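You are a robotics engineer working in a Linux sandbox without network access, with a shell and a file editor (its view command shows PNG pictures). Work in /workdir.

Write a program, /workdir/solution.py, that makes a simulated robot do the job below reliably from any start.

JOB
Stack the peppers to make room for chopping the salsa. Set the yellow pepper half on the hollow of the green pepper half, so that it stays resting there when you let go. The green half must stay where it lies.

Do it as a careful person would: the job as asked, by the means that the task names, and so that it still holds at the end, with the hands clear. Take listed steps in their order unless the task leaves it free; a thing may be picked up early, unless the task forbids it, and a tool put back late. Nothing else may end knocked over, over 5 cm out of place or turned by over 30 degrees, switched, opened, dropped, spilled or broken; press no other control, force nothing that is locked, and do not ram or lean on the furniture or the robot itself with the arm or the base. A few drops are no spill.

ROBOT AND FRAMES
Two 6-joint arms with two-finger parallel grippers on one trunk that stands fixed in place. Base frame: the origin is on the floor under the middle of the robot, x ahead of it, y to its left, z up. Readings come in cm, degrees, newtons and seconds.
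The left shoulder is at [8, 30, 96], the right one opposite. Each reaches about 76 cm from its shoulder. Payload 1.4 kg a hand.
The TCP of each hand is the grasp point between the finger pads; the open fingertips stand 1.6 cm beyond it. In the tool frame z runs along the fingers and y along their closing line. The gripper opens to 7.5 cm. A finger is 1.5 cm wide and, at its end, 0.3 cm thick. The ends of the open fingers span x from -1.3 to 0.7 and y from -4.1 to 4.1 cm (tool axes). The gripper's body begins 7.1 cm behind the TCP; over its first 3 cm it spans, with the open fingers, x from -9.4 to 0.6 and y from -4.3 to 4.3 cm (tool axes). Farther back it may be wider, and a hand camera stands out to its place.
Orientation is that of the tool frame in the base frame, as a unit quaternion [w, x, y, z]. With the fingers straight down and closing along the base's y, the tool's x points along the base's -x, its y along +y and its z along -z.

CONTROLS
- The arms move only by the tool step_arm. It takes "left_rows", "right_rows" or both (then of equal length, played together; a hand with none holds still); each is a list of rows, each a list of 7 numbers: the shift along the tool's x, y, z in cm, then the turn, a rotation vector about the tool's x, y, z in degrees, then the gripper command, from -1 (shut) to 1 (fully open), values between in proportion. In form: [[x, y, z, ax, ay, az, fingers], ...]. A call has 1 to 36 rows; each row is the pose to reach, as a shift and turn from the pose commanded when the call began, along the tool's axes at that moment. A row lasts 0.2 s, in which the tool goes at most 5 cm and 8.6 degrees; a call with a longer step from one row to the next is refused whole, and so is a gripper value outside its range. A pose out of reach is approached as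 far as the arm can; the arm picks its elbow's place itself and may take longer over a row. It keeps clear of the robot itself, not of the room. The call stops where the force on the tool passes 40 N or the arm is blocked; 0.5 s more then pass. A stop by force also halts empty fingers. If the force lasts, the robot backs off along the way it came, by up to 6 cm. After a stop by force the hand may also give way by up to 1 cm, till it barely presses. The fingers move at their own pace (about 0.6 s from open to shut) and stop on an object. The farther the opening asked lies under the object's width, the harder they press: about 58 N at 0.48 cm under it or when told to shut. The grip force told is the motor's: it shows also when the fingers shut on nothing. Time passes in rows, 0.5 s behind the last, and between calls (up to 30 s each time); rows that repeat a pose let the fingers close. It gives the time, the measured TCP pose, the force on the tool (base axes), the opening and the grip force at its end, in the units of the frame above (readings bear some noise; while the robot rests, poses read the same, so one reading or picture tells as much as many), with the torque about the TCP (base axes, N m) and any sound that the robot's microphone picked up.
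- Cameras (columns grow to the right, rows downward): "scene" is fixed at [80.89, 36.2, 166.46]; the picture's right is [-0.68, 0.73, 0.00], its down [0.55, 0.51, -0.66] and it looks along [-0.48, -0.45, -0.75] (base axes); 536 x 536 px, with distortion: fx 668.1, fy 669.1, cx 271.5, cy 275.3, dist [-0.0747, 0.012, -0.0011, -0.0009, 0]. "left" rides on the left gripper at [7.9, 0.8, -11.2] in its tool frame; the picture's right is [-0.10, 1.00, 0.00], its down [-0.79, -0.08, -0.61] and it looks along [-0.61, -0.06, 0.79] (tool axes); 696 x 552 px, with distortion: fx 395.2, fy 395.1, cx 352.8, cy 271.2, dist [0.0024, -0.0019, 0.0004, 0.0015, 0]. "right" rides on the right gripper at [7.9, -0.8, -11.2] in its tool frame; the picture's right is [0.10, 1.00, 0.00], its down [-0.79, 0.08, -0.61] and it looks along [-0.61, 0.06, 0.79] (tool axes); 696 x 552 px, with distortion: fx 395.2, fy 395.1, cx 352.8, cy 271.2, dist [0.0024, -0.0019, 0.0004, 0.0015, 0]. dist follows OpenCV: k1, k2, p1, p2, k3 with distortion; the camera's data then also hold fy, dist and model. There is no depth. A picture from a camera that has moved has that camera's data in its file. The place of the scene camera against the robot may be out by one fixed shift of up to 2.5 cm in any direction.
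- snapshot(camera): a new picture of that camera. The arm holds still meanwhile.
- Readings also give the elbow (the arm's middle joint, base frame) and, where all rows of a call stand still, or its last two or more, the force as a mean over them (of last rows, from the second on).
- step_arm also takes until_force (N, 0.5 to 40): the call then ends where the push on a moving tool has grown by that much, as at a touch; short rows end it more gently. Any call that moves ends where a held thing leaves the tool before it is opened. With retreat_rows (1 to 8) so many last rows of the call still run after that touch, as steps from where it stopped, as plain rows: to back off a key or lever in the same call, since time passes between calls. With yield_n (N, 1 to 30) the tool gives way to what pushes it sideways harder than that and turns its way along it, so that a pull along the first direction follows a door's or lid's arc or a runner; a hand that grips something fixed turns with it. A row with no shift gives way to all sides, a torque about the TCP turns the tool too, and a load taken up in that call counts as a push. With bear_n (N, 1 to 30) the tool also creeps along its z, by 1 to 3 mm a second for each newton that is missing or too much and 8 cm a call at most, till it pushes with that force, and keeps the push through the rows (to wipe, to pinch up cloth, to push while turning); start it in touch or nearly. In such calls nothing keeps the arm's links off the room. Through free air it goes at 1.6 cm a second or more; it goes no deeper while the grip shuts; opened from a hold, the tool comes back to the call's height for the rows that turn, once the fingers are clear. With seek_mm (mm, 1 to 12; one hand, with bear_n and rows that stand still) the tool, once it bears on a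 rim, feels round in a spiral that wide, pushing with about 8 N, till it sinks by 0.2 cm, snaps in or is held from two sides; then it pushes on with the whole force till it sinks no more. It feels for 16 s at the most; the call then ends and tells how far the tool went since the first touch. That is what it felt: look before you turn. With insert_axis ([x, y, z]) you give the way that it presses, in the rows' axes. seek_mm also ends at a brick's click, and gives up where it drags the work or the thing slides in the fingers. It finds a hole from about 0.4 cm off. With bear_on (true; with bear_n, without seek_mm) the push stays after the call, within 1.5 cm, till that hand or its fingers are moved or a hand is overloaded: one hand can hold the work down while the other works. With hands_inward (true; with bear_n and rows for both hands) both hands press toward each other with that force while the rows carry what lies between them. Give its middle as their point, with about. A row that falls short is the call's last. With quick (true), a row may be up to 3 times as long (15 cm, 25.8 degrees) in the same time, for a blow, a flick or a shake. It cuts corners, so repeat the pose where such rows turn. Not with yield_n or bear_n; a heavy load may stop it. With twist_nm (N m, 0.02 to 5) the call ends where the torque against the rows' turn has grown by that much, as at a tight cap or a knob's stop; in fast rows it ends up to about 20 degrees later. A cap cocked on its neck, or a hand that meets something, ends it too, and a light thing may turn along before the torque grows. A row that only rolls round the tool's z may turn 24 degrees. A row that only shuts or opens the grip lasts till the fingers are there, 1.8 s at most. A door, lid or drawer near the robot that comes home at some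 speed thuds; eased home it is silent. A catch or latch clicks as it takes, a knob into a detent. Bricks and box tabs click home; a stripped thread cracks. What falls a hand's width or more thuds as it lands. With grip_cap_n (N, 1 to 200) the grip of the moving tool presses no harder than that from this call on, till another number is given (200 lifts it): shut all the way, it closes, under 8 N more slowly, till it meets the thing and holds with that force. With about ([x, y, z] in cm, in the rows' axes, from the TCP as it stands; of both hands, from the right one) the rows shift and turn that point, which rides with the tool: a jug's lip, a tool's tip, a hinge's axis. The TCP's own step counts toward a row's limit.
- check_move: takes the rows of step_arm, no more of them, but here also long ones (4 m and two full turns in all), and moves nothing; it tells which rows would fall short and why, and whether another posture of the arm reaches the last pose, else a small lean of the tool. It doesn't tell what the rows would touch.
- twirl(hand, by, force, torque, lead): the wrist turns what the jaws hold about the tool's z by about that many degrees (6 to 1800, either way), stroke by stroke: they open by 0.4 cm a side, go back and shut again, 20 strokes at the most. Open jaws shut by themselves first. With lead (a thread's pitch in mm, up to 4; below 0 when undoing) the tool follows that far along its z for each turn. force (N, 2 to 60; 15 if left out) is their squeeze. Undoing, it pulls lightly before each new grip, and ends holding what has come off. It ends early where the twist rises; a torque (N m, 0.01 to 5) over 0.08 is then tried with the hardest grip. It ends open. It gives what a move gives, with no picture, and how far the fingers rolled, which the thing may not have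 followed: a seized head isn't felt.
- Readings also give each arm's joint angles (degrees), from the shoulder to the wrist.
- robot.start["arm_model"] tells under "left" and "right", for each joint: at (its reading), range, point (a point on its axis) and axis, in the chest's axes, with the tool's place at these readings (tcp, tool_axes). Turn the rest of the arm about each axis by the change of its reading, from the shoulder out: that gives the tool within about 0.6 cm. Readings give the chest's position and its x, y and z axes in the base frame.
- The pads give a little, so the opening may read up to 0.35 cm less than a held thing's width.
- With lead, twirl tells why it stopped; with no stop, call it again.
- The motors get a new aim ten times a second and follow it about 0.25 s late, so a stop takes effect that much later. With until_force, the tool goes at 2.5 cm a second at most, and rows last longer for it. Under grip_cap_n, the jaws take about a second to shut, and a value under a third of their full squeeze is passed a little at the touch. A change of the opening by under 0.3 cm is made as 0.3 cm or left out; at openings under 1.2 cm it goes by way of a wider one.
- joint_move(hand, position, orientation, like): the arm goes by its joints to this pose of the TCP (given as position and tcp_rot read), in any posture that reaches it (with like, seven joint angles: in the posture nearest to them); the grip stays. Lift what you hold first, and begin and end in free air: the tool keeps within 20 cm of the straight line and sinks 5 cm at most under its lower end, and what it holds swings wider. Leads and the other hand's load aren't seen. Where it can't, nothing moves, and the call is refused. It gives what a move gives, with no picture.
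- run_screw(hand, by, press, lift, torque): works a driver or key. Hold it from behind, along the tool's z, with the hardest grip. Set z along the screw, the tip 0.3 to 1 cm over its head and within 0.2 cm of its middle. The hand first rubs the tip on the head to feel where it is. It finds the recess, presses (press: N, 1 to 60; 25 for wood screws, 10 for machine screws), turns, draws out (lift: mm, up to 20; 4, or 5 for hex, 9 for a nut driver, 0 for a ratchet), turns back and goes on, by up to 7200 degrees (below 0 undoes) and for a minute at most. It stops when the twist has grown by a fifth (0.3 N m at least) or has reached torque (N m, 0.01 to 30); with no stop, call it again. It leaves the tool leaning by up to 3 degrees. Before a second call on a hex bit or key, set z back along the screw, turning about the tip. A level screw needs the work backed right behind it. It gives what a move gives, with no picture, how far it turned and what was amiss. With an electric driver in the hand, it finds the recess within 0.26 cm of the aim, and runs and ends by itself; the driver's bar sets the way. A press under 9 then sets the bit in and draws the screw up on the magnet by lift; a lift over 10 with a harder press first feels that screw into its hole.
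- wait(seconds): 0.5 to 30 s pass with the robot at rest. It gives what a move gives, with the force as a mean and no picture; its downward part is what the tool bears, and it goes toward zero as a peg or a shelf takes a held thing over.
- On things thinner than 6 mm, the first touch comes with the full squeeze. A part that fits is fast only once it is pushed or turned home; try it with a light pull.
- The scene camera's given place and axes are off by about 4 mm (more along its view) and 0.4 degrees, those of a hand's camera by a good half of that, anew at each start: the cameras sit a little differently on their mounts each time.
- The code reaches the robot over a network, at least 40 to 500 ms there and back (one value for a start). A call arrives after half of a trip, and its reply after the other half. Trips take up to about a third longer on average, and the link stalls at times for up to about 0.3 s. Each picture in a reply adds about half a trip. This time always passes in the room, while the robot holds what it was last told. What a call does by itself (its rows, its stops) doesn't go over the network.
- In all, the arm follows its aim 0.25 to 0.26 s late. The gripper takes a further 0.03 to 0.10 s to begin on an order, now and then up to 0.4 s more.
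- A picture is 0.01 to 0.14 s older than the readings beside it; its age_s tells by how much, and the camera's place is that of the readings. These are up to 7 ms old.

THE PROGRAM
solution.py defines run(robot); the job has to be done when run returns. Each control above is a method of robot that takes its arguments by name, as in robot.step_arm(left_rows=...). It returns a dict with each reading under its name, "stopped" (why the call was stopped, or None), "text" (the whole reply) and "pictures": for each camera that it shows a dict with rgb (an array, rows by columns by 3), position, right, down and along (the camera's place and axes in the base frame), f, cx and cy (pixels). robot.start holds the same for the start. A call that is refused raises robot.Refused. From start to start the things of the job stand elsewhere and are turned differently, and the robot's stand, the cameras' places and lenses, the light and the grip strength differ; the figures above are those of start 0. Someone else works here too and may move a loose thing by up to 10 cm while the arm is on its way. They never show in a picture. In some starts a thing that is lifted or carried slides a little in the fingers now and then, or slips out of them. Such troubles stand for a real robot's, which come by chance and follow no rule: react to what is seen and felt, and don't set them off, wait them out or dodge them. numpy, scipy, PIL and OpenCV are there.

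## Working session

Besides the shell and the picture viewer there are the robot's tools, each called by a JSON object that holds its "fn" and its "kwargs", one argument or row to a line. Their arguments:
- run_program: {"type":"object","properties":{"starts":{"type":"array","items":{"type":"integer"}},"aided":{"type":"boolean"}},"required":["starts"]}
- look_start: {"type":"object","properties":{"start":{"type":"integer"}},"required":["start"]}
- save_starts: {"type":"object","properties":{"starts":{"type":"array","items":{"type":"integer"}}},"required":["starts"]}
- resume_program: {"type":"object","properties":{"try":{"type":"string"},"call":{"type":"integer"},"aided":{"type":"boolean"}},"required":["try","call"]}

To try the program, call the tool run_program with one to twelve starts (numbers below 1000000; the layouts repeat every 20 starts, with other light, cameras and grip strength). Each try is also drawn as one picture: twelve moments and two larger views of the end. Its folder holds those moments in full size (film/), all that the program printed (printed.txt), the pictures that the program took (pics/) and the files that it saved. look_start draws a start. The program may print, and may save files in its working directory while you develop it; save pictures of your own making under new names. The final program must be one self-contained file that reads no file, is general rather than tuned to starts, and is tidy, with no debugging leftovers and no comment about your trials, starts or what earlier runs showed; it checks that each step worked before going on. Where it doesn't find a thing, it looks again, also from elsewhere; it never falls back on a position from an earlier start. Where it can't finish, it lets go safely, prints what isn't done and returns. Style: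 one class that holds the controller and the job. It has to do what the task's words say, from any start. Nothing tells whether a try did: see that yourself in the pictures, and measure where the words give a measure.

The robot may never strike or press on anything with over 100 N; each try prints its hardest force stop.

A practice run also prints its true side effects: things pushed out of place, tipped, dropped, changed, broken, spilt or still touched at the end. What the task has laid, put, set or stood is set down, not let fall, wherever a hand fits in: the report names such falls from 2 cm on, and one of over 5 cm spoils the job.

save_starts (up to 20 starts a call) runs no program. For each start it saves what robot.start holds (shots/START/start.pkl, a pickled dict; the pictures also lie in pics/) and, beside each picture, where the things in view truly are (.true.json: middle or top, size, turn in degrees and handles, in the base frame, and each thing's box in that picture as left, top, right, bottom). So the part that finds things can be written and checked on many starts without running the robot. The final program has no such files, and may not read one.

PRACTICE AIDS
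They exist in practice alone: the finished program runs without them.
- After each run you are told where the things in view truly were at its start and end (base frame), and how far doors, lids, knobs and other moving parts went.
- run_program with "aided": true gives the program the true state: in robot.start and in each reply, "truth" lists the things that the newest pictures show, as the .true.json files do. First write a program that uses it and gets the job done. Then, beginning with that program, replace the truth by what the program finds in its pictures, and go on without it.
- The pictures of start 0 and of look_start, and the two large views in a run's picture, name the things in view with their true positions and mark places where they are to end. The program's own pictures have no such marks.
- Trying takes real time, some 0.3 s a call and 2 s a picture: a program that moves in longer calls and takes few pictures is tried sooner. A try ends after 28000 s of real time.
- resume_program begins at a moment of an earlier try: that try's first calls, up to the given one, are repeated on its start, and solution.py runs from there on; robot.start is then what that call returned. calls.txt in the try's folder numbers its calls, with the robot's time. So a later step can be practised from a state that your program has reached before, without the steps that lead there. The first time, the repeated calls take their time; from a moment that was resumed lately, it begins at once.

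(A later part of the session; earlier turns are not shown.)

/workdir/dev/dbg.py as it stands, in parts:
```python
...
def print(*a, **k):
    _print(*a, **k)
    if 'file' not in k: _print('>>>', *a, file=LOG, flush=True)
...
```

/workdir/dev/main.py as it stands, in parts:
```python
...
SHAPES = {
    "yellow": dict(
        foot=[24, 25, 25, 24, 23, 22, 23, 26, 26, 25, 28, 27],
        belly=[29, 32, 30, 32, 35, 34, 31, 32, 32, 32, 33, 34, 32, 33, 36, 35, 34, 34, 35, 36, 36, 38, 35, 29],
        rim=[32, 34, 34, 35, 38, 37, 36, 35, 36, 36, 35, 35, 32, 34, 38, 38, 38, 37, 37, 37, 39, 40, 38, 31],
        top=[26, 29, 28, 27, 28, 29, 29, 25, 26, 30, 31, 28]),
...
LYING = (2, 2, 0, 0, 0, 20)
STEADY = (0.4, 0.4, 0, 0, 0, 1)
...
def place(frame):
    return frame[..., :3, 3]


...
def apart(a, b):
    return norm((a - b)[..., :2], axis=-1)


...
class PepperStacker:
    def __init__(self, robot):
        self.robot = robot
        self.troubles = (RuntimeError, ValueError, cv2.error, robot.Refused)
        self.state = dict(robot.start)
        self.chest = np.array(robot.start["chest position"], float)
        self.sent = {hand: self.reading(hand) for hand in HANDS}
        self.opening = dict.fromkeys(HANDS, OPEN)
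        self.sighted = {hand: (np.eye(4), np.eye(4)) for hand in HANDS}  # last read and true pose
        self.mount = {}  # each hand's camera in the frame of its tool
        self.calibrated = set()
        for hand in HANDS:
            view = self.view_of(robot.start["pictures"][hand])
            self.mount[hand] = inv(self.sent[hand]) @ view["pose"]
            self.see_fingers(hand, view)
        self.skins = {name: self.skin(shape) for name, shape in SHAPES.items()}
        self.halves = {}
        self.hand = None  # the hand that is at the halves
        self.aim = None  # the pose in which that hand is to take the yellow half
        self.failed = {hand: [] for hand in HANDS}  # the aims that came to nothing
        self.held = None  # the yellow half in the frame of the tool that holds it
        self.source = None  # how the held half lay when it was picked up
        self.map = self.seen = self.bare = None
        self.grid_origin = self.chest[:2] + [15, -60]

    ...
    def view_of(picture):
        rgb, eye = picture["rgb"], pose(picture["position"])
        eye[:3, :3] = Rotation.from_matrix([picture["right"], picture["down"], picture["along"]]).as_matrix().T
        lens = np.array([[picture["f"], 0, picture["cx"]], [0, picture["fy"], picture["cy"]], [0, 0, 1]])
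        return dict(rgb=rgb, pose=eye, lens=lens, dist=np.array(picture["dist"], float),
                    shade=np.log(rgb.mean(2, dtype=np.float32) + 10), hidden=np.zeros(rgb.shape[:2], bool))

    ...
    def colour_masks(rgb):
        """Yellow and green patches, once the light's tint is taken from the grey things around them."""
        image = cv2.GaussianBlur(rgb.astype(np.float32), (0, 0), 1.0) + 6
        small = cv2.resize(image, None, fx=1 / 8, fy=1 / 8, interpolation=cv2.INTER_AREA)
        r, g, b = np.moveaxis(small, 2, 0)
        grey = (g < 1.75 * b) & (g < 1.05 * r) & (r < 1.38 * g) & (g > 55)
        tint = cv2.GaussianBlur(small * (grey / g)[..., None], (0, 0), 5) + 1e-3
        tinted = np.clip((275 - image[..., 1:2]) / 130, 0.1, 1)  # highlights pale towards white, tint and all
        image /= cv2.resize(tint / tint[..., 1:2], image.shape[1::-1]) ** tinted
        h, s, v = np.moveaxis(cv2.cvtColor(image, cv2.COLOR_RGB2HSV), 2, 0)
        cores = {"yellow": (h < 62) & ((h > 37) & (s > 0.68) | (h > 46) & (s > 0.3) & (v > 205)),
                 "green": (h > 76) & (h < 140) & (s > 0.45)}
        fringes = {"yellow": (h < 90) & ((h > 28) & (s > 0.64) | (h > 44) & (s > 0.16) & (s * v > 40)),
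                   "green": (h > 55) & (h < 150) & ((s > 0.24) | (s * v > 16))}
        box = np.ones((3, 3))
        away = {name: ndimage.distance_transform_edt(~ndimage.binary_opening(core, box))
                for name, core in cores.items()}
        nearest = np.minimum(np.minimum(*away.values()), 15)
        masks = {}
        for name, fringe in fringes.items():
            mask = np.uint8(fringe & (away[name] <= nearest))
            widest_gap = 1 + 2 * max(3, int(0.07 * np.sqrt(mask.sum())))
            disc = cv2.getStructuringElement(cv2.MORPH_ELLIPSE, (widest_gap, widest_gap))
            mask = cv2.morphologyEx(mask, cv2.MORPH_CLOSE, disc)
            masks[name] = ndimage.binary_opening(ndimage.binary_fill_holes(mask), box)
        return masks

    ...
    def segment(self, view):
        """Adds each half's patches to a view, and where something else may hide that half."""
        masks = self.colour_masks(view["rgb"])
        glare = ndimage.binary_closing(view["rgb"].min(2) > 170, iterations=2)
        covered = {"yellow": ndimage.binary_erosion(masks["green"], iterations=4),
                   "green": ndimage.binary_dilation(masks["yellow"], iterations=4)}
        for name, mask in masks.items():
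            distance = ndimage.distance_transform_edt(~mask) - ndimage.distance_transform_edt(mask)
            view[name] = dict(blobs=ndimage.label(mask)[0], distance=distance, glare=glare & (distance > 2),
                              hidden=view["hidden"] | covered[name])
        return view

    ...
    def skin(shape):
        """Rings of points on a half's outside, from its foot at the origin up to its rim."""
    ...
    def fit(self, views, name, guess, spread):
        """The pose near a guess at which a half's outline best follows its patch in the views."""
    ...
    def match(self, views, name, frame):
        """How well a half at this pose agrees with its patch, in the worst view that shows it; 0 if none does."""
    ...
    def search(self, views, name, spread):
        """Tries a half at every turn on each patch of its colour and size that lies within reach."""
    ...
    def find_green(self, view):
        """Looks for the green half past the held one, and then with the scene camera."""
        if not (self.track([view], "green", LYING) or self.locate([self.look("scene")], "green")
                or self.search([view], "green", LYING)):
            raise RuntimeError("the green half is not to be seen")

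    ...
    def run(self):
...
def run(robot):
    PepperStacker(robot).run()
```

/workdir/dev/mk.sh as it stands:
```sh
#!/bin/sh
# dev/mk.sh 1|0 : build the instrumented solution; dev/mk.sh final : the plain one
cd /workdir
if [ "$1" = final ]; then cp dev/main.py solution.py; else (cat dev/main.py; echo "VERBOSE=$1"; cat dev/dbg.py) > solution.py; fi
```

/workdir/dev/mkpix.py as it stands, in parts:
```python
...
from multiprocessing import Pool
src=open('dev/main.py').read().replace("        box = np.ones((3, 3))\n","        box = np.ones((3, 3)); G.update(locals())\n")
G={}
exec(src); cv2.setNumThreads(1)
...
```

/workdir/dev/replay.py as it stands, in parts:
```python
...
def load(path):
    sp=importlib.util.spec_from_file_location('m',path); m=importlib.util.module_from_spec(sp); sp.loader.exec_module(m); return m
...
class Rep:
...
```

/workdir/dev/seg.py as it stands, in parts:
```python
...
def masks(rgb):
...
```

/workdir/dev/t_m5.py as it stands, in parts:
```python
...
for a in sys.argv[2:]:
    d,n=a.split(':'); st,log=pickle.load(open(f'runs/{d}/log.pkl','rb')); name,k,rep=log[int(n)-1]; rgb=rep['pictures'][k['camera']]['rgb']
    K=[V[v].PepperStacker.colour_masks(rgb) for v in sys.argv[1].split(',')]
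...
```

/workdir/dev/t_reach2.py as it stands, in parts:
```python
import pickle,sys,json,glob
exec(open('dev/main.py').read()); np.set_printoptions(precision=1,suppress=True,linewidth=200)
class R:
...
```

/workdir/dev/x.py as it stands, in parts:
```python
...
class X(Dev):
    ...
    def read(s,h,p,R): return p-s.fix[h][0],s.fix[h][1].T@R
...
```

View /workdir/dev/o.png

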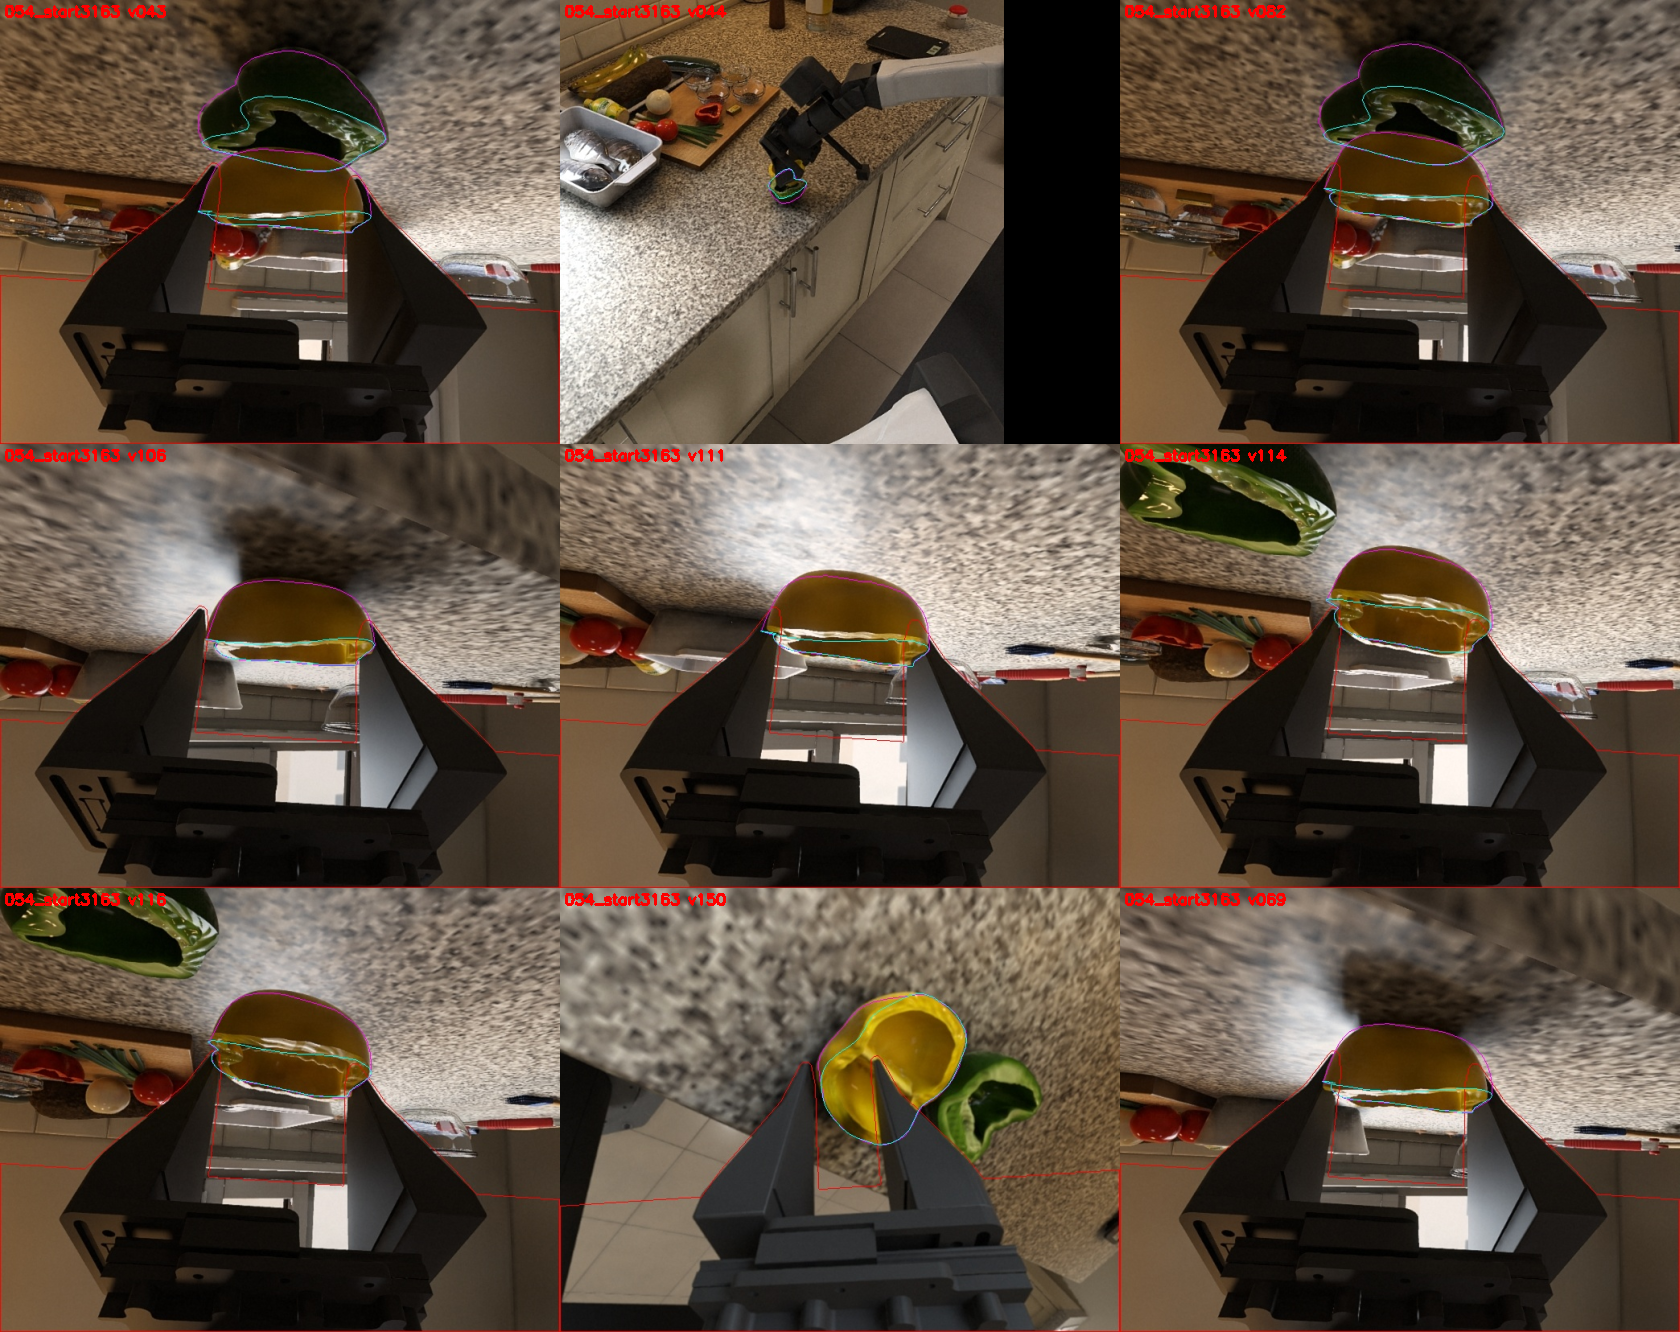

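```bash
cd /workdir && cat > dev/t_m6.py <<'EOF'
import pickle,sys
src=open('dev/main.py').read().replace("        box = np.ones((3, 3))\n","        box = np.ones((3, 3)); G.update(locals())\n")
G={}
exec(src)
cols=[]
for a in sys.argv[1:]:
    d,n=a.split(':'); st,log=pickle.load(open(f'runs/{d}/log.pkl','rb')); name,k,rep=log[int(n)-1]; rgb=rep['pictures'][k['camera']]['rgb']
    m=PepperStacker.colour_masks(rgb)['green']
    lab,c=ndimage.label(m); big=np.argmax(np.bincount(lab.ravel())[1:])+1
    cy,cx=map(int,ndimage.center_of_mass(lab==big)); r=140
    br=np.uint8(255*(rgb/255)**.45)
    im=br.copy(); cv2.drawContours(im,cv2.findContours(np.uint8(m),0,1)[0],-1,(255,0,255))
    cl=br//2; cl[G['fringes']['green']]=(0,128,255); cl[G['cores']['green']]=(0,255,0); cl[G['cores']['yellow']]=(255,255,0)
    pad=lambda a: np.pad(a,((r,r),(r,r),(0,0)))[cy+40:cy+2*r-40,cx:cx+2*r]
    cols.append(np.vstack([cv2.resize(pad(a),None,fx=1.5,fy=1.5) for a in (im,cl)]))
    if a==sys.argv[1]:
        for y in range(cy-90,cy+40,8): print(y,G['image'][y,cx].round(),cv2.GaussianBlur(rgb,(0,0),1)[y,cx],G['h'][y,cx].round(),G['s'][y,cx].round(2))
cv2.imwrite('dev/o.png',np.hstack(cols)[...,::-1])
EOF
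python dev/t_m6.py 054_start3163:43 054_start3163:82 027_start203:45 028_start323:47
cat > dev/t_slide.py <<'EOF'
import re,glob,numpy as np
for f in sorted(glob.glob('runs/0[2-9]*/log.txt')):
    if int(f[5:8])<26: continue
    seqs=[]; cur=None; tool=None
    for l in open(f):
        m=re.search(r'mv . \d+ tool \[([^\]]*)\].* gap (\S+) (\S+)',l)
        if m:
            tool=np.array(m[1].split(),float); gap=float(m[2]); F=float(m[3])
            if not 5.3<gap<7.3: cur=None
            elif cur is None: cur=[]; seqs.append(cur)
        m=re.search(r'track yellow True .* mid \[([^\]]*)\]',l)
        if m and cur is not None: cur.append((tool[2]-float(m[1].split()[2]),gap,F))
    s=[q for q in seqs if len(q)>1]
    if s and max(q[-1][0]-q[0][0] for q in s)>0.35: print(f[5:-8],' | '.join(' '.join(f'{a:.1f}' for a,_,_ in q)+f' (gap {q[0][1]}>{q[-1][1]} F {q[0][2]}>{q[-1][2]})' for q in s))
print(len([f for f in glob.glob('runs/0[2-9]*/log.txt') if int(f[5:8])>=26]))
EOF
python dev/t_slide.py
```

```text
37 [21. 22. 22.] [21 16 10] 219.0 0.04
45 [ 8.  9. 10.] [4 3 1] 196.0 0.14
53 [8. 9. 9.] [4 3 1] 205.0 0.12
61 [14. 19. 12.] [11 13  3] 102.0 0.36
69 [23. 26. 17.] [21 20  7] 82.0 0.34
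77 [15. 19. 11.] [12 13  2] 87.0 0.44
85 [14. 19. 10.] [10 13  2] 96.0 0.45
93 [11. 18. 10.] [ 7 12  2] 108.0 0.45
101 [12. 19.  9.] [ 7 13  1] 102.0 0.52
109 [13. 20. 10.] [ 8 14  1] 103.0 0.52
117 [13. 21.  9.] [ 8 15  0] 99.0 0.6
125 [29. 34.  9.] [25 28  1] 71.0 0.72
133 [47. 46. 21.] [44 40 10] 57.0 0.55
141 [16. 16. 15.] [11 10  4] 47.0 0.1
149 [ 9. 10.  9.] [3 4 0] 98.0 0.11
157 [10. 11. 10.] [5 5 1] 95.0 0.16
165 [10. 13.  8.] [4 7 0] 101.0 0.37
027_start219 0.5 0.5 0.3 0.8 (gap 6.24>6.2 F 8.4>9.0)
040_start1701 1.2 1.2 1.8 1.9 (gap 6.21>6.1 F 7.8>11.1)
041_start1712 0.8 0.9 0.6 1.2 (gap 6.24>6.24 F 8.4>7.7)
042_start1803 0.8 0.6 0.8 2.0 (gap 6.34>6.32 F 9.0>8.9) | 1.1 0.9 1.0 1.0 (gap 6.34>6.34 F 8.5>8.6)
047_start1907 0.9 0.8 1.4 (gap 6.36>6.36 F 6.7>6.2) | 0.7 0.6 1.1 0.9 (gap 6.29>6.29 F 9.4>9.1)
054_start3163 0.5 0.5 0.2 0.3 0.5 (gap 6.33>6.33 F 9.1>8.2) | 0.9 0.9 0.9 0.9 1.0 1.1 (gap 6.33>6.33 F 9.3>8.3) | 1.1 1.1 1.9 2.2 (gap 6.44>6.33 F 6.2>6.6) | 1.4 1.3 1.3 1.4 (gap 6.33>6.33 F 9.7>9.2)
134
```

View /workdir/dev/o.png

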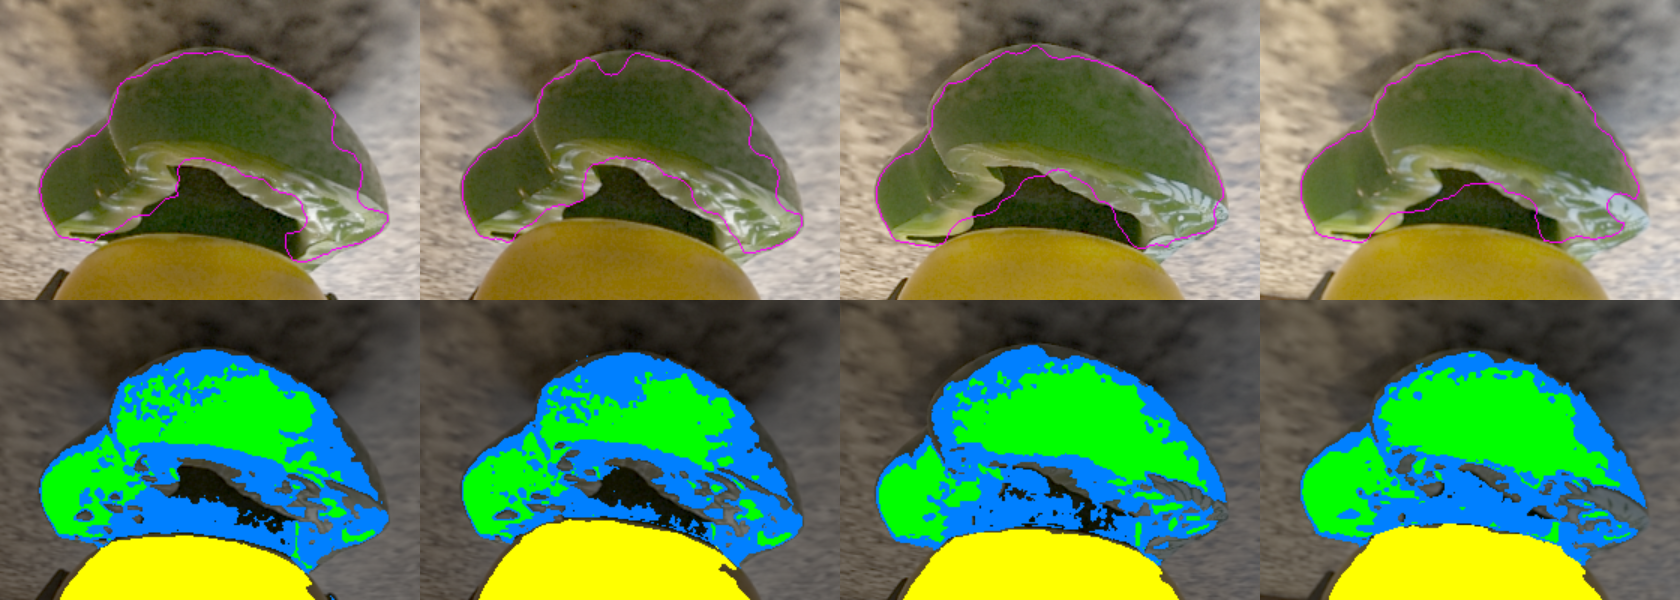

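```bash
cd /workdir && cp dev/main.py dev/main_v054.py && python - <<'EOF'
s=open('dev/main.py').read()
def rep(a,b):
    global s
    assert s.count(a)==1,a; s=s.replace(a,b)
rep('''        covered = {"yellow": ndimage.binary_erosion(masks["green"], iterations=4),
                   "green": ndimage.binary_dilation(masks["yellow"], iterations=4)}
''','''        covered = {"yellow": ndimage.binary_erosion(masks["green"], iterations=4),
                   "green": ndimage.binary_dilation(masks["yellow"], iterations=4)}
        # The green half's hollow may be too dark to have a colour, and be bounded by the yellow half.
        masks["green"] |= ndimage.binary_fill_holes(masks["green"] | covered["green"]) & ~covered["green"]
''')
rep('''                or self.search([view], "green", LYING)):
''','''                or self.search([view], "green", LYING) or self.track([view], "green", STEADY, 0.7)):
''')
open('dev/main.py','w').write(s)
EOF
python dev/mklab.py runs/054_* ; cat > dev/t_g3.py <<'EOF'
import pickle,glob,sys,types
from multiprocessing import Pool
import numpy as np, cv2
cv2.setNumThreads(1); np.set_printoptions(precision=2,suppress=True,linewidth=200)
def mod(p):
    m=types.ModuleType('m'); exec(open(p).read(),m.__dict__); J=m.PepperStacker.__new__(m.PepperStacker); J.skins={n:J.skin(s) for n,s in m.SHAPES.items()}; return m,J
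V=[mod('dev/main_v054.py'),mod('dev/main.py')]
def one(f):
    out=[]
    for e in pickle.load(open(f,'rb')):
        if 'green' not in e or (e['cam']=='scene' and ('yellow' not in e or e['yellow'][2,3]<91)): continue
        rgb=e['rgb']; e['hidden']=np.unpackbits(e['hidden'])[:rgb.shape[0]*rgb.shape[1]].reshape(rgb.shape[:2])>0
        r=[]
        for m,J in V:
            v=J.segment({k:e[k] for k in('rgb','pose','lens','dist','hidden')}); F=J.fit([v],'green',e['green'],m.LYING); r+=[J.match([v],'green',F),m.apart(m.place(F),m.place(e['green']))]
        out.append((f[8:-4],e['n'],e['cam'],np.array(r)))
    return out
with Pool(2) as p: res=sum(p.map(one,sorted(glob.glob('dev/lab/*.pkl')),1),[])
A=np.array([r[3] for r in res]); print(len(A),A.mean(0),A.min(0),np.percentile(A,5,axis=0))
for i in np.argsort(A[:,0])[:8]: print(res[i])
for i in np.argsort(A[:,2]-A[:,0])[:5]: print('w',res[i])
for i in np.argsort(-A[:,3])[:5]: print('d',res[i])
EOF
python dev/t_g3.py
cat > dev/t_r.py <<'EOF'
import sys; sys.path.insert(0,'dev')
from replay import *
m=load('dev/main.py')
class D(m.PepperStacker):
    def track(s,views,name,*a):
        ok=super().track(views,name,*a)
        if name=='green' and name in s.halves: print(s.robot.n,ok,m.place(s.halves[name]),round(s.match(views,name,s.halves[name]),2))
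        return ok
try: D(Rep(sys.argv[1],int(sys.argv[2]))).run()
except Done: pass
EOF
python dev/t_r.py runs/054_start3163 43
```

```text
311 [0.97 0.07 0.97 0.07] [0.87 0.   0.9  0.  ] [0.93 0.   0.94 0.  ]
('054_start3183', 47, 'right', array([0.87, 0.01, 0.95, 0.01]))
('027_start203', 45, 'right', array([0.87, 0.  , 0.96, 0.  ]))
('028_start323', 47, 'right', array([0.88, 0.  , 0.94, 0.  ]))
('048_start2101', 3, 'scene', array([0.9 , 0.02, 0.9 , 0.02]))
('028_start303', 50, 'right', array([0.9 , 0.  , 0.91, 0.  ]))
('028_start263', 43, 'right', array([0.9 , 0.  , 0.95, 0.  ]))
('026_start30003', 68, 'right', array([0.91, 0.02, 0.91, 0.02]))
('026_start5007', 25, 'left', array([0.91, 0.  , 0.97, 0.  ]))
w ('039_start574', 56, 'right', array([0.95, 0.05, 0.92, 0.1 ]))
w ('048_start2127', 39, 'right', array([0.97, 0.01, 0.97, 0.01]))
w ('048_start2127', 44, 'right', array([0.99, 0.05, 0.99, 0.05]))
w ('048_start2141', 20, 'left', array([0.96, 0.  , 0.96, 0.  ]))
w ('054_start3163', 197, 'scene', array([0.98, 0.16, 0.98, 0.16]))
d ('040_start1704', 31, 'scene', array([0.94, 0.38, 0.94, 0.38]))
d ('048_start2167', 20, 'right', array([0.97, 0.37, 0.97, 0.37]))
d ('038_start574', 121, 'left', array([0.94, 0.34, 0.94, 0.34]))
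d ('054_start3149', 28, 'scene', array([0.95, 0.33, 0.95, 0.33]))
d ('039_start574', 58, 'scene', array([0.95, 0.29, 0.95, 0.29]))
23 True [ 55.57 -12.01  90.  ] 0.95
43 False [ 55.57 -12.01  90.  ] 0.77
```

```bash
cd /workdir && python - <<'EOF'
s=open('dev/main.py').read()
def rep(a,b):
    global s
    assert s.count(a)==1,a; s=s.replace(a,b)
rep('''        masks["green"] |= ndimage.binary_fill_holes(masks["green"] | covered["green"]) & ~covered["green"]
''','''        both = ndimage.binary_closing(masks["green"] | covered["green"], iterations=6)
        masks["green"] |= ndimage.binary_fill_holes(both) & ~both
''')
open('dev/main.py','w').write(s)
EOF
python dev/t_r.py runs/054_start3163 43; cat > dev/t_m7.py <<'EOF'
import pickle,sys
exec(open('dev/main.py').read())
J=PepperStacker.__new__(PepperStacker); cols=[]
for a in sys.argv[1:]:
    d,n=a.split(':'); st,log=pickle.load(open(f'runs/{d}/log.pkl','rb')); name,k,rep=log[int(n)-1]; v=J.segment(J.view_of(rep['pictures'][k['camera']])); rgb=v['rgb']
    m=v['green']['blobs']>0; lab=v['green']['blobs']; big=np.argmax(np.bincount(lab.ravel())[1:])+1
    cy,cx=map(int,ndimage.center_of_mass(lab==big)); r=140
    im=np.uint8(255*(rgb/255)**.45); cv2.drawContours(im,cv2.findContours(np.uint8(m),1,1)[0],-1,(255,0,255)); cv2.drawContours(im,cv2.findContours(np.uint8(v['green']['hidden']),1,1)[0],-1,(0,255,255))
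    cols.append(cv2.resize(np.pad(im,((r,r),(r,r),(0,0)))[cy+40:cy+2*r-40,cx:cx+2*r],None,fx=1.5,fy=1.5))
cv2.imwrite('dev/o.png',np.hstack(cols)[...,::-1])
EOF
python dev/t_m7.py 054_start3163:43 054_start3163:82 027_start203:45 039_start574:56
```

```text
23 True [ 55.57 -12.01  90.  ] 0.95
43 True [ 55.44 -11.83  90.  ] 0.93
```

View /workdir/dev/o.png

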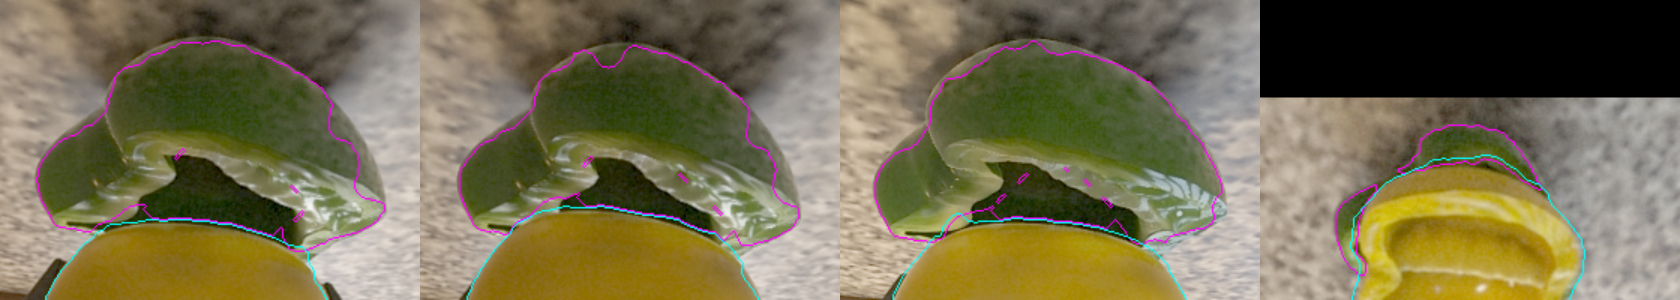

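```bash
cd /workdir && sed -i 's/masks\["green"\] |= ndimage.binary_fill_holes(both) & ~both/masks["green"] |= ndimage.binary_fill_holes(both) \& ~covered["green"]/' dev/main.py && sed -n 318,336p dev/main.py && python dev/t_r.py runs/054_start3163 43 && python dev/t_g3.py
```

```text
            view["pose"] = self.tool(camera) @ self.mount[camera]
            if self.register(view, place(self.tool(camera))):
                self.sighted[camera] = self.reading(camera), view["pose"] @ inv(self.mount[camera])
        return self.segment(view)

    def segment(self, view):
        """Adds each half's patches to a view, and where something else may hide that half."""
        masks = self.colour_masks(view["rgb"])
        glare = ndimage.binary_closing(view["rgb"].min(2) > 170, iterations=2)
        covered = {"yellow": ndimage.binary_erosion(masks["green"], iterations=4),
                   "green": ndimage.binary_dilation(masks["yellow"], iterations=4)}
        # The green half's hollow may be too dark to have a colour, and be bounded by the yellow half.
        both = ndimage.binary_closing(masks["green"] | covered["green"], iterations=6)
        masks["green"] |= ndimage.binary_fill_holes(both) & ~covered["green"]
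        for name, mask in masks.items():
            distance = ndimage.distance_transform_edt(~mask) - ndimage.distance_transform_edt(mask)
            view[name] = dict(blobs=ndimage.label(mask)[0], distance=distance, glare=glare & (distance > 2),
                              hidden=view["hidden"] | covered[name])
        return view
23 True [ 55.58 -12.05  90.  ] 0.95
43 True [ 55.44 -11.83  90.  ] 0.95
311 [0.97 0.07 0.97 0.07] [0.87 0.   0.9  0.  ] [0.93 0.   0.94 0.  ]
('054_start3183', 47, 'right', array([0.87, 0.01, 0.95, 0.01]))
('027_start203', 45, 'right', array([0.87, 0.  , 0.96, 0.03]))
('028_start323', 47, 'right', array([0.88, 0.  , 0.94, 0.01]))
('048_start2101', 3, 'scene', array([0.9 , 0.02, 0.9 , 0.  ]))
('028_start303', 50, 'right', array([0.9 , 0.  , 0.91, 0.  ]))
('028_start263', 43, 'right', array([0.9 , 0.  , 0.96, 0.02]))
('026_start30003', 68, 'right', array([0.91, 0.02, 0.91, 0.02]))
('026_start5007', 25, 'left', array([0.91, 0.  , 0.98, 0.  ]))
w ('039_start574', 56, 'right', array([0.95, 0.05, 0.92, 0.12]))
w ('027_start217', 27, 'left', array([0.98, 0.  , 0.97, 0.  ]))
w ('041_start1717', 23, 'left', array([0.97, 0.01, 0.96, 0.  ]))
w ('026_start4006', 26, 'left', array([0.99, 0.05, 0.98, 0.11]))
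w ('039_start636', 53, 'scene', array([0.98, 0.05, 0.98, 0.05]))
d ('040_start1704', 31, 'scene', array([0.94, 0.38, 0.94, 0.38]))
d ('028_start222', 31, 'scene', array([0.97, 0.18, 0.97, 0.37]))
d ('048_start2167', 20, 'right', array([0.97, 0.37, 0.97, 0.37]))
d ('038_start574', 121, 'left', array([0.94, 0.34, 0.94, 0.34]))
d ('054_start3149', 28, 'scene', array([0.95, 0.33, 0.95, 0.33]))
```

```bash
cd /workdir && sh dev/mk.sh 1 && cat > dev/t_light.py <<'EOF'
import pickle,glob,numpy as np,cv2
done={int(d.split('start')[1]) for d in glob.glob('runs/*start*')}
rows={}
for d in glob.glob('shots/*'):
    s=int(d[6:])
    if s in done: continue
    P=pickle.load(open(d+'/start.pkl','rb'))['pictures']; r={}
    for c in P:
        im=P[c]['rgb'].astype(np.float32); g=im.mean(2)
        r[c+' mean']=g.mean(); r[c+' clip']=(im[...,1]>245).mean(); r[c+' warm']=np.log(im[...,0].mean()/im[...,2].mean()); r[c+' green']=np.log(im[...,1].mean()**2/im[...,0].mean()/im[...,2].mean())
        r[c+' range']=np.log((np.percentile(cv2.blur(g,(31,31)),95)+5)/(np.percentile(cv2.blur(g,(31,31)),30)+5))
    rows[s]=r
S=list(rows)
for k in rows[S[0]]:
    o=sorted(S,key=lambda s:rows[s][k]); print(k.ljust(12),[(s,round(float(rows[s][k]),2)) for s in o[:2]+o[-3:]])
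EOF
python dev/t_light.py
```

```text
scene mean   [(619, 77.7), (548, 78.22), (617, 138.18), (602, 144.89), (557, 153.92)]
scene clip   [(3119, 0.0), (523, 0.0), (597, 0.05), (3133, 0.08), (557, 0.1)]
scene warm   [(608, 0.04), (3137, 0.1), (3131, 0.48), (550, 0.49), (3111, 0.5)]
scene green  [(3104, -0.01), (624, 0.0), (527, 0.16), (3111, 0.16), (531, 0.16)]
scene range  [(624, 0.39), (563, 0.43), (3177, 1.13), (650, 1.17), (3133, 1.24)]
right mean   [(3150, 56.39), (3133, 60.25), (617, 132.07), (658, 137.34), (540, 137.9)]
right clip   [(549, 0.0), (609, 0.0), (3102, 0.05), (504, 0.05), (3142, 0.05)]
right warm   [(562, 0.13), (3197, 0.18), (582, 0.55), (3181, 0.55), (605, 0.57)]
right green  [(3132, 0.0), (658, 0.01), (531, 0.17), (525, 0.18), (3144, 0.2)]
right range  [(644, 0.56), (578, 0.57), (571, 1.06), (3142, 1.09), (650, 1.13)]
left mean    [(3137, 74.56), (551, 77.01), (3194, 128.75), (658, 129.43), (3121, 138.27)]
left clip    [(633, 0.0), (564, 0.0), (3184, 0.07), (605, 0.11), (3121, 0.22)]
left warm    [(608, 0.03), (501, 0.04), (556, 0.38), (531, 0.38), (585, 0.38)]
left green   [(654, -0.01), (3124, -0.0), (3197, 0.14), (551, 0.15), (602, 0.16)]
left range   [(3180, 0.45), (585, 0.5), (565, 1.25), (650, 1.29), (3141, 1.35)]
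```

{"fn": "run_program", "kwargs": {
  "starts": [557,3133,3111,531,3150,650,3121,605,608,3141,602,3163]
}}

```text
start 557: the program ran to its end; ended at 57 s after 29 calls; force stops 0; side effects: none; picture: runs/055_start557/film.png
truly, at the start (base frame, cm): yellow pepper half middle [57.8, 15.0, 91.5], turned 69.0 degrees; green pepper half middle [49.7, -11.1, 91.8], turned 130.0 degrees; left middle cupboard door middle [44.9, 32.2, 50.5], turned to 0.0 degrees (shut 0.0, open 108.0); right middle cupboard door middle [44.9, -12.6, 50.5], turned to 0.0 degrees (shut 0.0, open 108.0)
truly, at the end (base frame, cm): yellow pepper half middle [49.6, -11.4, 94.6], turned 49.0 degrees; green pepper half middle [49.6, -11.1, 91.8], turned 130.0 degrees; teaspoon middle [56.0, 70.0, 90.7], turned -82.0 degrees; kitchen scale tare button middle [55.8, -78.1, 91.9], slid to -0.0 (shut 0.0, open 0.2)
truly, parts that move: left middle cupboard door turns from 0 (shut) to 108 (open) degrees: 0 at the start, 0 to 0 on the way, 0 at the end; right middle cupboard door turns from 0 (shut) to 108 (open) degrees: 0 at the start, 0 to 0 on the way, 0 at the end; kitchen scale tare button slides from 0 (shut) to 2 (open) mm: -0 at the start, -0 to -0 on the way, -0 at the end
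The yellow half rests on the hollow of the green half.

start 3133: the program ran to its end; ended at 60 s after 31 calls; force stops 0; side effects: none; picture: runs/055_start3133/film.png
truly, at the start (base frame, cm): yellow pepper half middle [52.8, 4.8, 91.5], turned -145.0 degrees; green pepper half middle [47.3, -10.7, 91.8], turned 147.0 degrees; teaspoon middle [51.0, 65.0, 90.7], turned -82.0 degrees; left middle cupboard door middle [39.9, 27.2, 50.5], turned to 0.0 degrees (shut 0.0, open 108.0); right middle cupboard door middle [39.9, -17.6, 50.5], turned to 0.0 degrees (shut 0.0, open 108.0); pepper bowl middle [73.7, -20.8, 93.7], turned -90.0 degrees
truly, at the end (base frame, cm): yellow pepper half middle [47.3, -10.9, 94.6], turned -136.0 degrees; green pepper half middle [47.3, -10.7, 91.8], turned 147.0 degrees; teaspoon middle [51.0, 65.0, 90.7], turned -82.0 degrees; pastry brush middle [59.0, 67.0, 90.6], turned -75.0 degrees; kitchen scale tare button middle [50.8, -83.1, 91.9], slid to -0.0 (shut 0.0, open 0.2)
truly, parts that move: left middle cupboard door turns from 0 (shut) to 108 (open) degrees: 0 at the start, 0 to 0 on the way, 0 at the end; right middle cupboard door turns from 0 (shut) to 108 (open) degrees: 0 at the start, 0 to 0 on the way, 0 at the end; kitchen scale tare button slides from 0 (shut) to 2 (open) mm: -0 at the start, -0 to -0 on the way, -0 at the end
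The yellow half rests on the hollow of the green half.

start 3111: the program ran to its end; ended at 51 s after 30 calls; force stops 0; side effects: none; picture: runs/055_start3111/film.png
truly, at the start (base frame, cm): yellow pepper half middle [38.6, 9.4, 91.5], turned 156.0 degrees; green pepper half middle [40.7, -2.1, 91.8], turned 58.0 degrees; kitchen scale middle [54.0, -72.0, 90.9], turned -86.0 degrees
truly, at the end (base frame, cm): yellow pepper half middle [40.3, -2.1, 94.6], turned 156.0 degrees; green pepper half middle [40.7, -2.1, 91.8], turned 58.0 degrees; kitchen scale tare button middle [45.8, -78.1, 91.9], slid to -0.0 (shut 0.0, open 0.2); pastry brush middle [54.0, 72.0, 90.6], turned -75.0 degrees; kitchen scale middle [54.0, -72.0, 90.9], turned -86.0 degrees
truly, parts that move: kitchen scale tare button slides from 0 (shut) to 2 (open) mm: -0 at the start, -0 to -0 on the way, -0 at the end
The yellow half rests on the hollow of the green half.

start 531: the program ran to its end; ended at 47 s after 27 calls; force stops 0; side effects: none; picture: runs/055_start531/film.png
truly, at the start (base frame, cm): yellow pepper half middle [38.6, 9.4, 91.5], turned 156.0 degrees; green pepper half middle [40.7, -2.1, 91.8], turned 58.0 degrees; kitchen scale middle [54.0, -72.0, 90.9], turned -86.0 degrees
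truly, at the end (base frame, cm): yellow pepper half middle [40.5, -2.2, 94.6], turned 155.0 degrees; green pepper half middle [40.7, -2.1, 91.8], turned 57.0 degrees; kitchen scale tare button middle [45.8, -78.1, 91.9], slid to -0.0 (shut 0.0, open 0.2); pastry brush middle [54.0, 72.0, 90.6], turned -75.0 degrees; kitchen scale middle [54.0, -72.0, 90.9], turned -86.0 degrees
truly, parts that move: kitchen scale tare button slides from 0 (shut) to 2 (open) mm: -0 at the start, -0 to -0 on the way, -0 at the end
The yellow half rests on the hollow of the green half.

start 3150: the program ran to its end; ended at 56 s after 35 calls; force stops 0; side effects: none; picture: runs/055_start3150/film.png
truly, at the start (base frame, cm): yellow pepper half middle [49.0, 8.3, 91.5], turned 105.0 degrees; green pepper half middle [47.8, -17.4, 91.8], turned -148.0 degrees; kitchen scale middle [54.0, -72.0, 90.9], turned -86.0 degrees
truly, at the end (base frame, cm): yellow pepper half middle [47.8, -17.6, 94.7], turned 106.0 degrees; green pepper half middle [47.8, -17.4, 91.8], turned -147.0 degrees; kitchen scale tare button middle [45.8, -78.1, 91.9], slid to -0.0 (shut 0.0, open 0.2); pastry brush middle [54.0, 72.0, 90.6], turned -75.0 degrees; kitchen scale middle [54.0, -72.0, 90.9], turned -86.0 degrees
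truly, parts that move: kitchen scale tare button slides from 0 (shut) to 2 (open) mm: -0 at the start, -0 to -0 on the way, -0 at the end
The yellow half rests on the hollow of the green half.

start 650: the program ran to its end; ended at 219 s after 140 calls; force stops 0; side effects: none; picture: runs/055_start650/film.png
truly, at the start (base frame, cm): yellow pepper half middle [49.0, 8.3, 91.5], turned 105.0 degrees; green pepper half middle [47.8, -17.4, 91.8], turned -148.0 degrees; kitchen scale tare button middle [45.8, -78.1, 91.9], slid to -0.0 (shut 0.0, open 0.2); kitchen scale middle [54.0, -72.0, 90.9], turned -86.0 degrees
truly, at the end (base frame, cm): yellow pepper half middle [47.6, -17.6, 94.7], turned 124.0 degrees; green pepper half middle [47.8, -17.4, 91.8], turned -148.0 degrees; kitchen scale tare button middle [45.8, -78.1, 91.9], slid to -0.0 (shut 0.0, open 0.2); pastry brush middle [54.0, 72.0, 90.6], turned -75.0 degrees; kitchen scale middle [54.0, -72.0, 90.9], turned -86.0 degrees
truly, parts that move: kitchen scale tare button slides from 0 (shut) to 2 (open) mm: -0 at the start, -0 to -0 on the way, -0 at the end
A step failed: the yellow half is not seen to sit well in the fingers.
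A step failed: the yellow half is not seen to sit well in the fingers.
A step failed: the yellow half is not seen to sit well in the fingers.
The yellow half rests on the hollow of the green half.

start 3121: the program ran to its end; ended at 70 s after 36 calls; force stops 0; side effects: none; picture: runs/055_start3121/film.png
truly, at the start (base frame, cm): yellow pepper half middle [53.6, 23.0, 91.5], turned 10.0 degrees; green pepper half middle [45.3, -3.7, 91.8], turned -73.0 degrees; kitchen scale tare button middle [45.8, -73.1, 91.9], slid to -0.0 (shut 0.0, open 0.2); kitchen scale middle [54.0, -67.0, 90.9], turned -86.0 degrees
truly, at the end (base frame, cm): yellow pepper half middle [45.8, -4.2, 94.6], turned 13.0 degrees; green pepper half middle [45.4, -3.8, 91.8], turned -73.0 degrees; kitchen scale tare button middle [45.8, -73.1, 91.9], slid to -0.0 (shut 0.0, open 0.2); kitchen scale middle [54.0, -67.0, 90.9], turned -86.0 degrees; top pan unit pan drawer middle [54.6, -65.4, 77.0], slid to 0.0 (shut 0.0, open 47.5)
truly, parts that move: kitchen scale tare button slides from 0 (shut) to 2 (open) mm: -0 at the start, -0 to -0 on the way, -0 at the end; top pan unit pan drawer slides from 0 (shut) to 475 (open) mm: 0 at the start, 0 to 0 on the way, 0 at the end
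The yellow half rests on the hollow of the green half.

start 605: the program ran to its end; ended at 56 s after 31 calls; force stops 0; side effects: none; picture: runs/055_start605/film.png
truly, at the start (base frame, cm): yellow pepper half middle [49.9, 24.7, 91.5], turned -53.0 degrees; green pepper half middle [42.4, -13.4, 91.8], turned -24.0 degrees; kitchen scale middle [54.0, -72.0, 90.9], turned -86.0 degrees
truly, at the end (base frame, cm): yellow pepper half middle [42.7, -13.4, 94.7], turned -122.0 degrees; green pepper half middle [42.4, -13.4, 91.8], turned -24.0 degrees; teaspoon middle [46.0, 70.0, 90.7], turned -82.0 degrees; kitchen scale tare button middle [45.8, -78.1, 91.9], slid to -0.0 (shut 0.0, open 0.2); pastry brush middle [54.0, 72.0, 90.6], turned -75.0 degrees; kitchen scale middle [54.0, -72.0, 90.9], turned -86.0 degrees
truly, parts that move: kitchen scale tare button slides from 0 (shut) to 2 (open) mm: -0 at the start, -0 to -0 on the way, -0 at the end
The yellow half rests on the hollow of the green half.

start 608: the program ran to its end; ended at 55 s after 29 calls; force stops 0; side effects: none; picture: runs/055_start608/film.png
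truly, at the start (base frame, cm): yellow pepper half middle [42.6, 5.7, 91.5], turned -174.0 degrees; green pepper half middle [44.0, -7.8, 91.8], turned 171.0 degrees; kitchen scale middle [54.0, -72.0, 90.9], turned -86.0 degrees
truly, at the end (base frame, cm): yellow pepper half middle [44.1, -8.3, 94.7], turned -145.0 degrees; green pepper half middle [44.0, -7.9, 91.8], turned 171.0 degrees; kitchen scale tare button middle [45.8, -78.1, 91.9], slid to -0.0 (shut 0.0, open 0.2); kitchen scale middle [54.0, -72.0, 90.9], turned -86.0 degrees
truly, parts that move: kitchen scale tare button slides from 0 (shut) to 2 (open) mm: -0 at the start, -0 to -0 on the way, -0 at the end
The yellow half rests on the hollow of the green half.

start 3141: the program ran to its end; ended at 56 s after 29 calls; force stops 0; side effects: none; picture: runs/055_start3141/film.png
truly, at the start (base frame, cm): yellow pepper half middle [53.6, 23.0, 91.5], turned 10.0 degrees; green pepper half middle [45.3, -3.7, 91.8], turned -73.0 degrees; kitchen scale tare button middle [45.8, -73.1, 91.9], slid to -0.0 (shut 0.0, open 0.2); kitchen scale middle [54.0, -67.0, 90.9], turned -86.0 degrees
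truly, at the end (base frame, cm): yellow pepper half middle [45.6, -3.9, 94.6], turned 12.0 degrees; green pepper half middle [45.4, -3.7, 91.8], turned -73.0 degrees; kitchen scale tare button middle [45.8, -73.1, 91.9], slid to -0.0 (shut 0.0, open 0.2); teaspoon middle [46.0, 75.0, 90.7], turned -82.0 degrees; kitchen scale middle [54.0, -67.0, 90.9], turned -86.0 degrees; pastry brush middle [54.0, 77.0, 90.6], turned -75.0 degrees; top pan unit pan drawer middle [54.6, -65.4, 77.0], slid to 0.0 (shut 0.0, open 47.5)
truly, parts that move: kitchen scale tare button slides from 0 (shut) to 2 (open) mm: -0 at the start, -0 to -0 on the way, -0 at the end; top pan unit pan drawer slides from 0 (shut) to 475 (open) mm: 0 at the start, 0 to 0 on the way, 0 at the end
The yellow half rests on the hollow of the green half.

start 602: the program ran to its end; ended at 55 s after 31 calls; force stops 0; side effects: none; picture: runs/055_start602/film.png
truly, at the start (base frame, cm): yellow pepper half middle [59.3, 23.6, 91.5], turned -118.0 degrees; green pepper half middle [57.1, 0.5, 91.8], turned 46.0 degrees; left middle cupboard door middle [39.9, 32.2, 50.5], turned to 0.0 degrees (shut 0.0, open 108.0); right middle cupboard door middle [39.9, -12.6, 50.5], turned to 0.0 degrees (shut 0.0, open 108.0); teaspoon middle [51.0, 70.0, 90.7], turned -82.0 degrees
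truly, at the end (base frame, cm): yellow pepper half middle [57.5, 0.3, 94.7], turned -119.0 degrees; green pepper half middle [57.2, 0.5, 91.8], turned 45.0 degrees; teaspoon middle [51.0, 70.0, 90.7], turned -82.0 degrees; kitchen scale middle [59.0, -72.0, 90.9], turned -86.0 degrees
truly, parts that move: left middle cupboard door turns from 0 (shut) to 108 (open) degrees: 0 at the start, 0 to 0 on the way, 0 at the end; right middle cupboard door turns from 0 (shut) to 108 (open) degrees: 0 at the start, 0 to 0 on the way, 0 at the end
The yellow half rests on the hollow of the green half.

start 3163: the program ran to its end; ended at 99 s after 54 calls; force stops 0; side effects: none; picture: runs/055_start3163/film.png
truly, at the start (base frame, cm): yellow pepper half middle [67.0, 7.4, 91.5], turned -58.0 degrees; green pepper half middle [54.4, -10.9, 91.8], turned -76.0 degrees; right middle cupboard door middle [49.9, -27.6, 50.5], turned to 0.0 degrees (shut 0.0, open 108.0); left middle cupboard door middle [49.9, 17.2, 50.5], turned to 0.0 degrees (shut 0.0, open 108.0); stock cube middle [82.9, -24.4, 92.3], turned -90.0 degrees; pepper bowl middle [83.7, -30.8, 93.7], turned -90.0 degrees
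truly, at the end (base frame, cm): yellow pepper half middle [54.5, -11.0, 94.6], turned -65.0 degrees; green pepper half middle [54.4, -10.9, 91.8], turned -75.0 degrees
truly, parts that move: right middle cupboard door turns from 0 (shut) to 108 (open) degrees: 0 at the start, 0 to 0 on the way, 0 at the end; left middle cupboard door turns from 0 (shut) to 108 (open) degrees: 0 at the start, 0 to 0 on the way, 0 at the end
The yellow half rests on the hollow of the green half.
```

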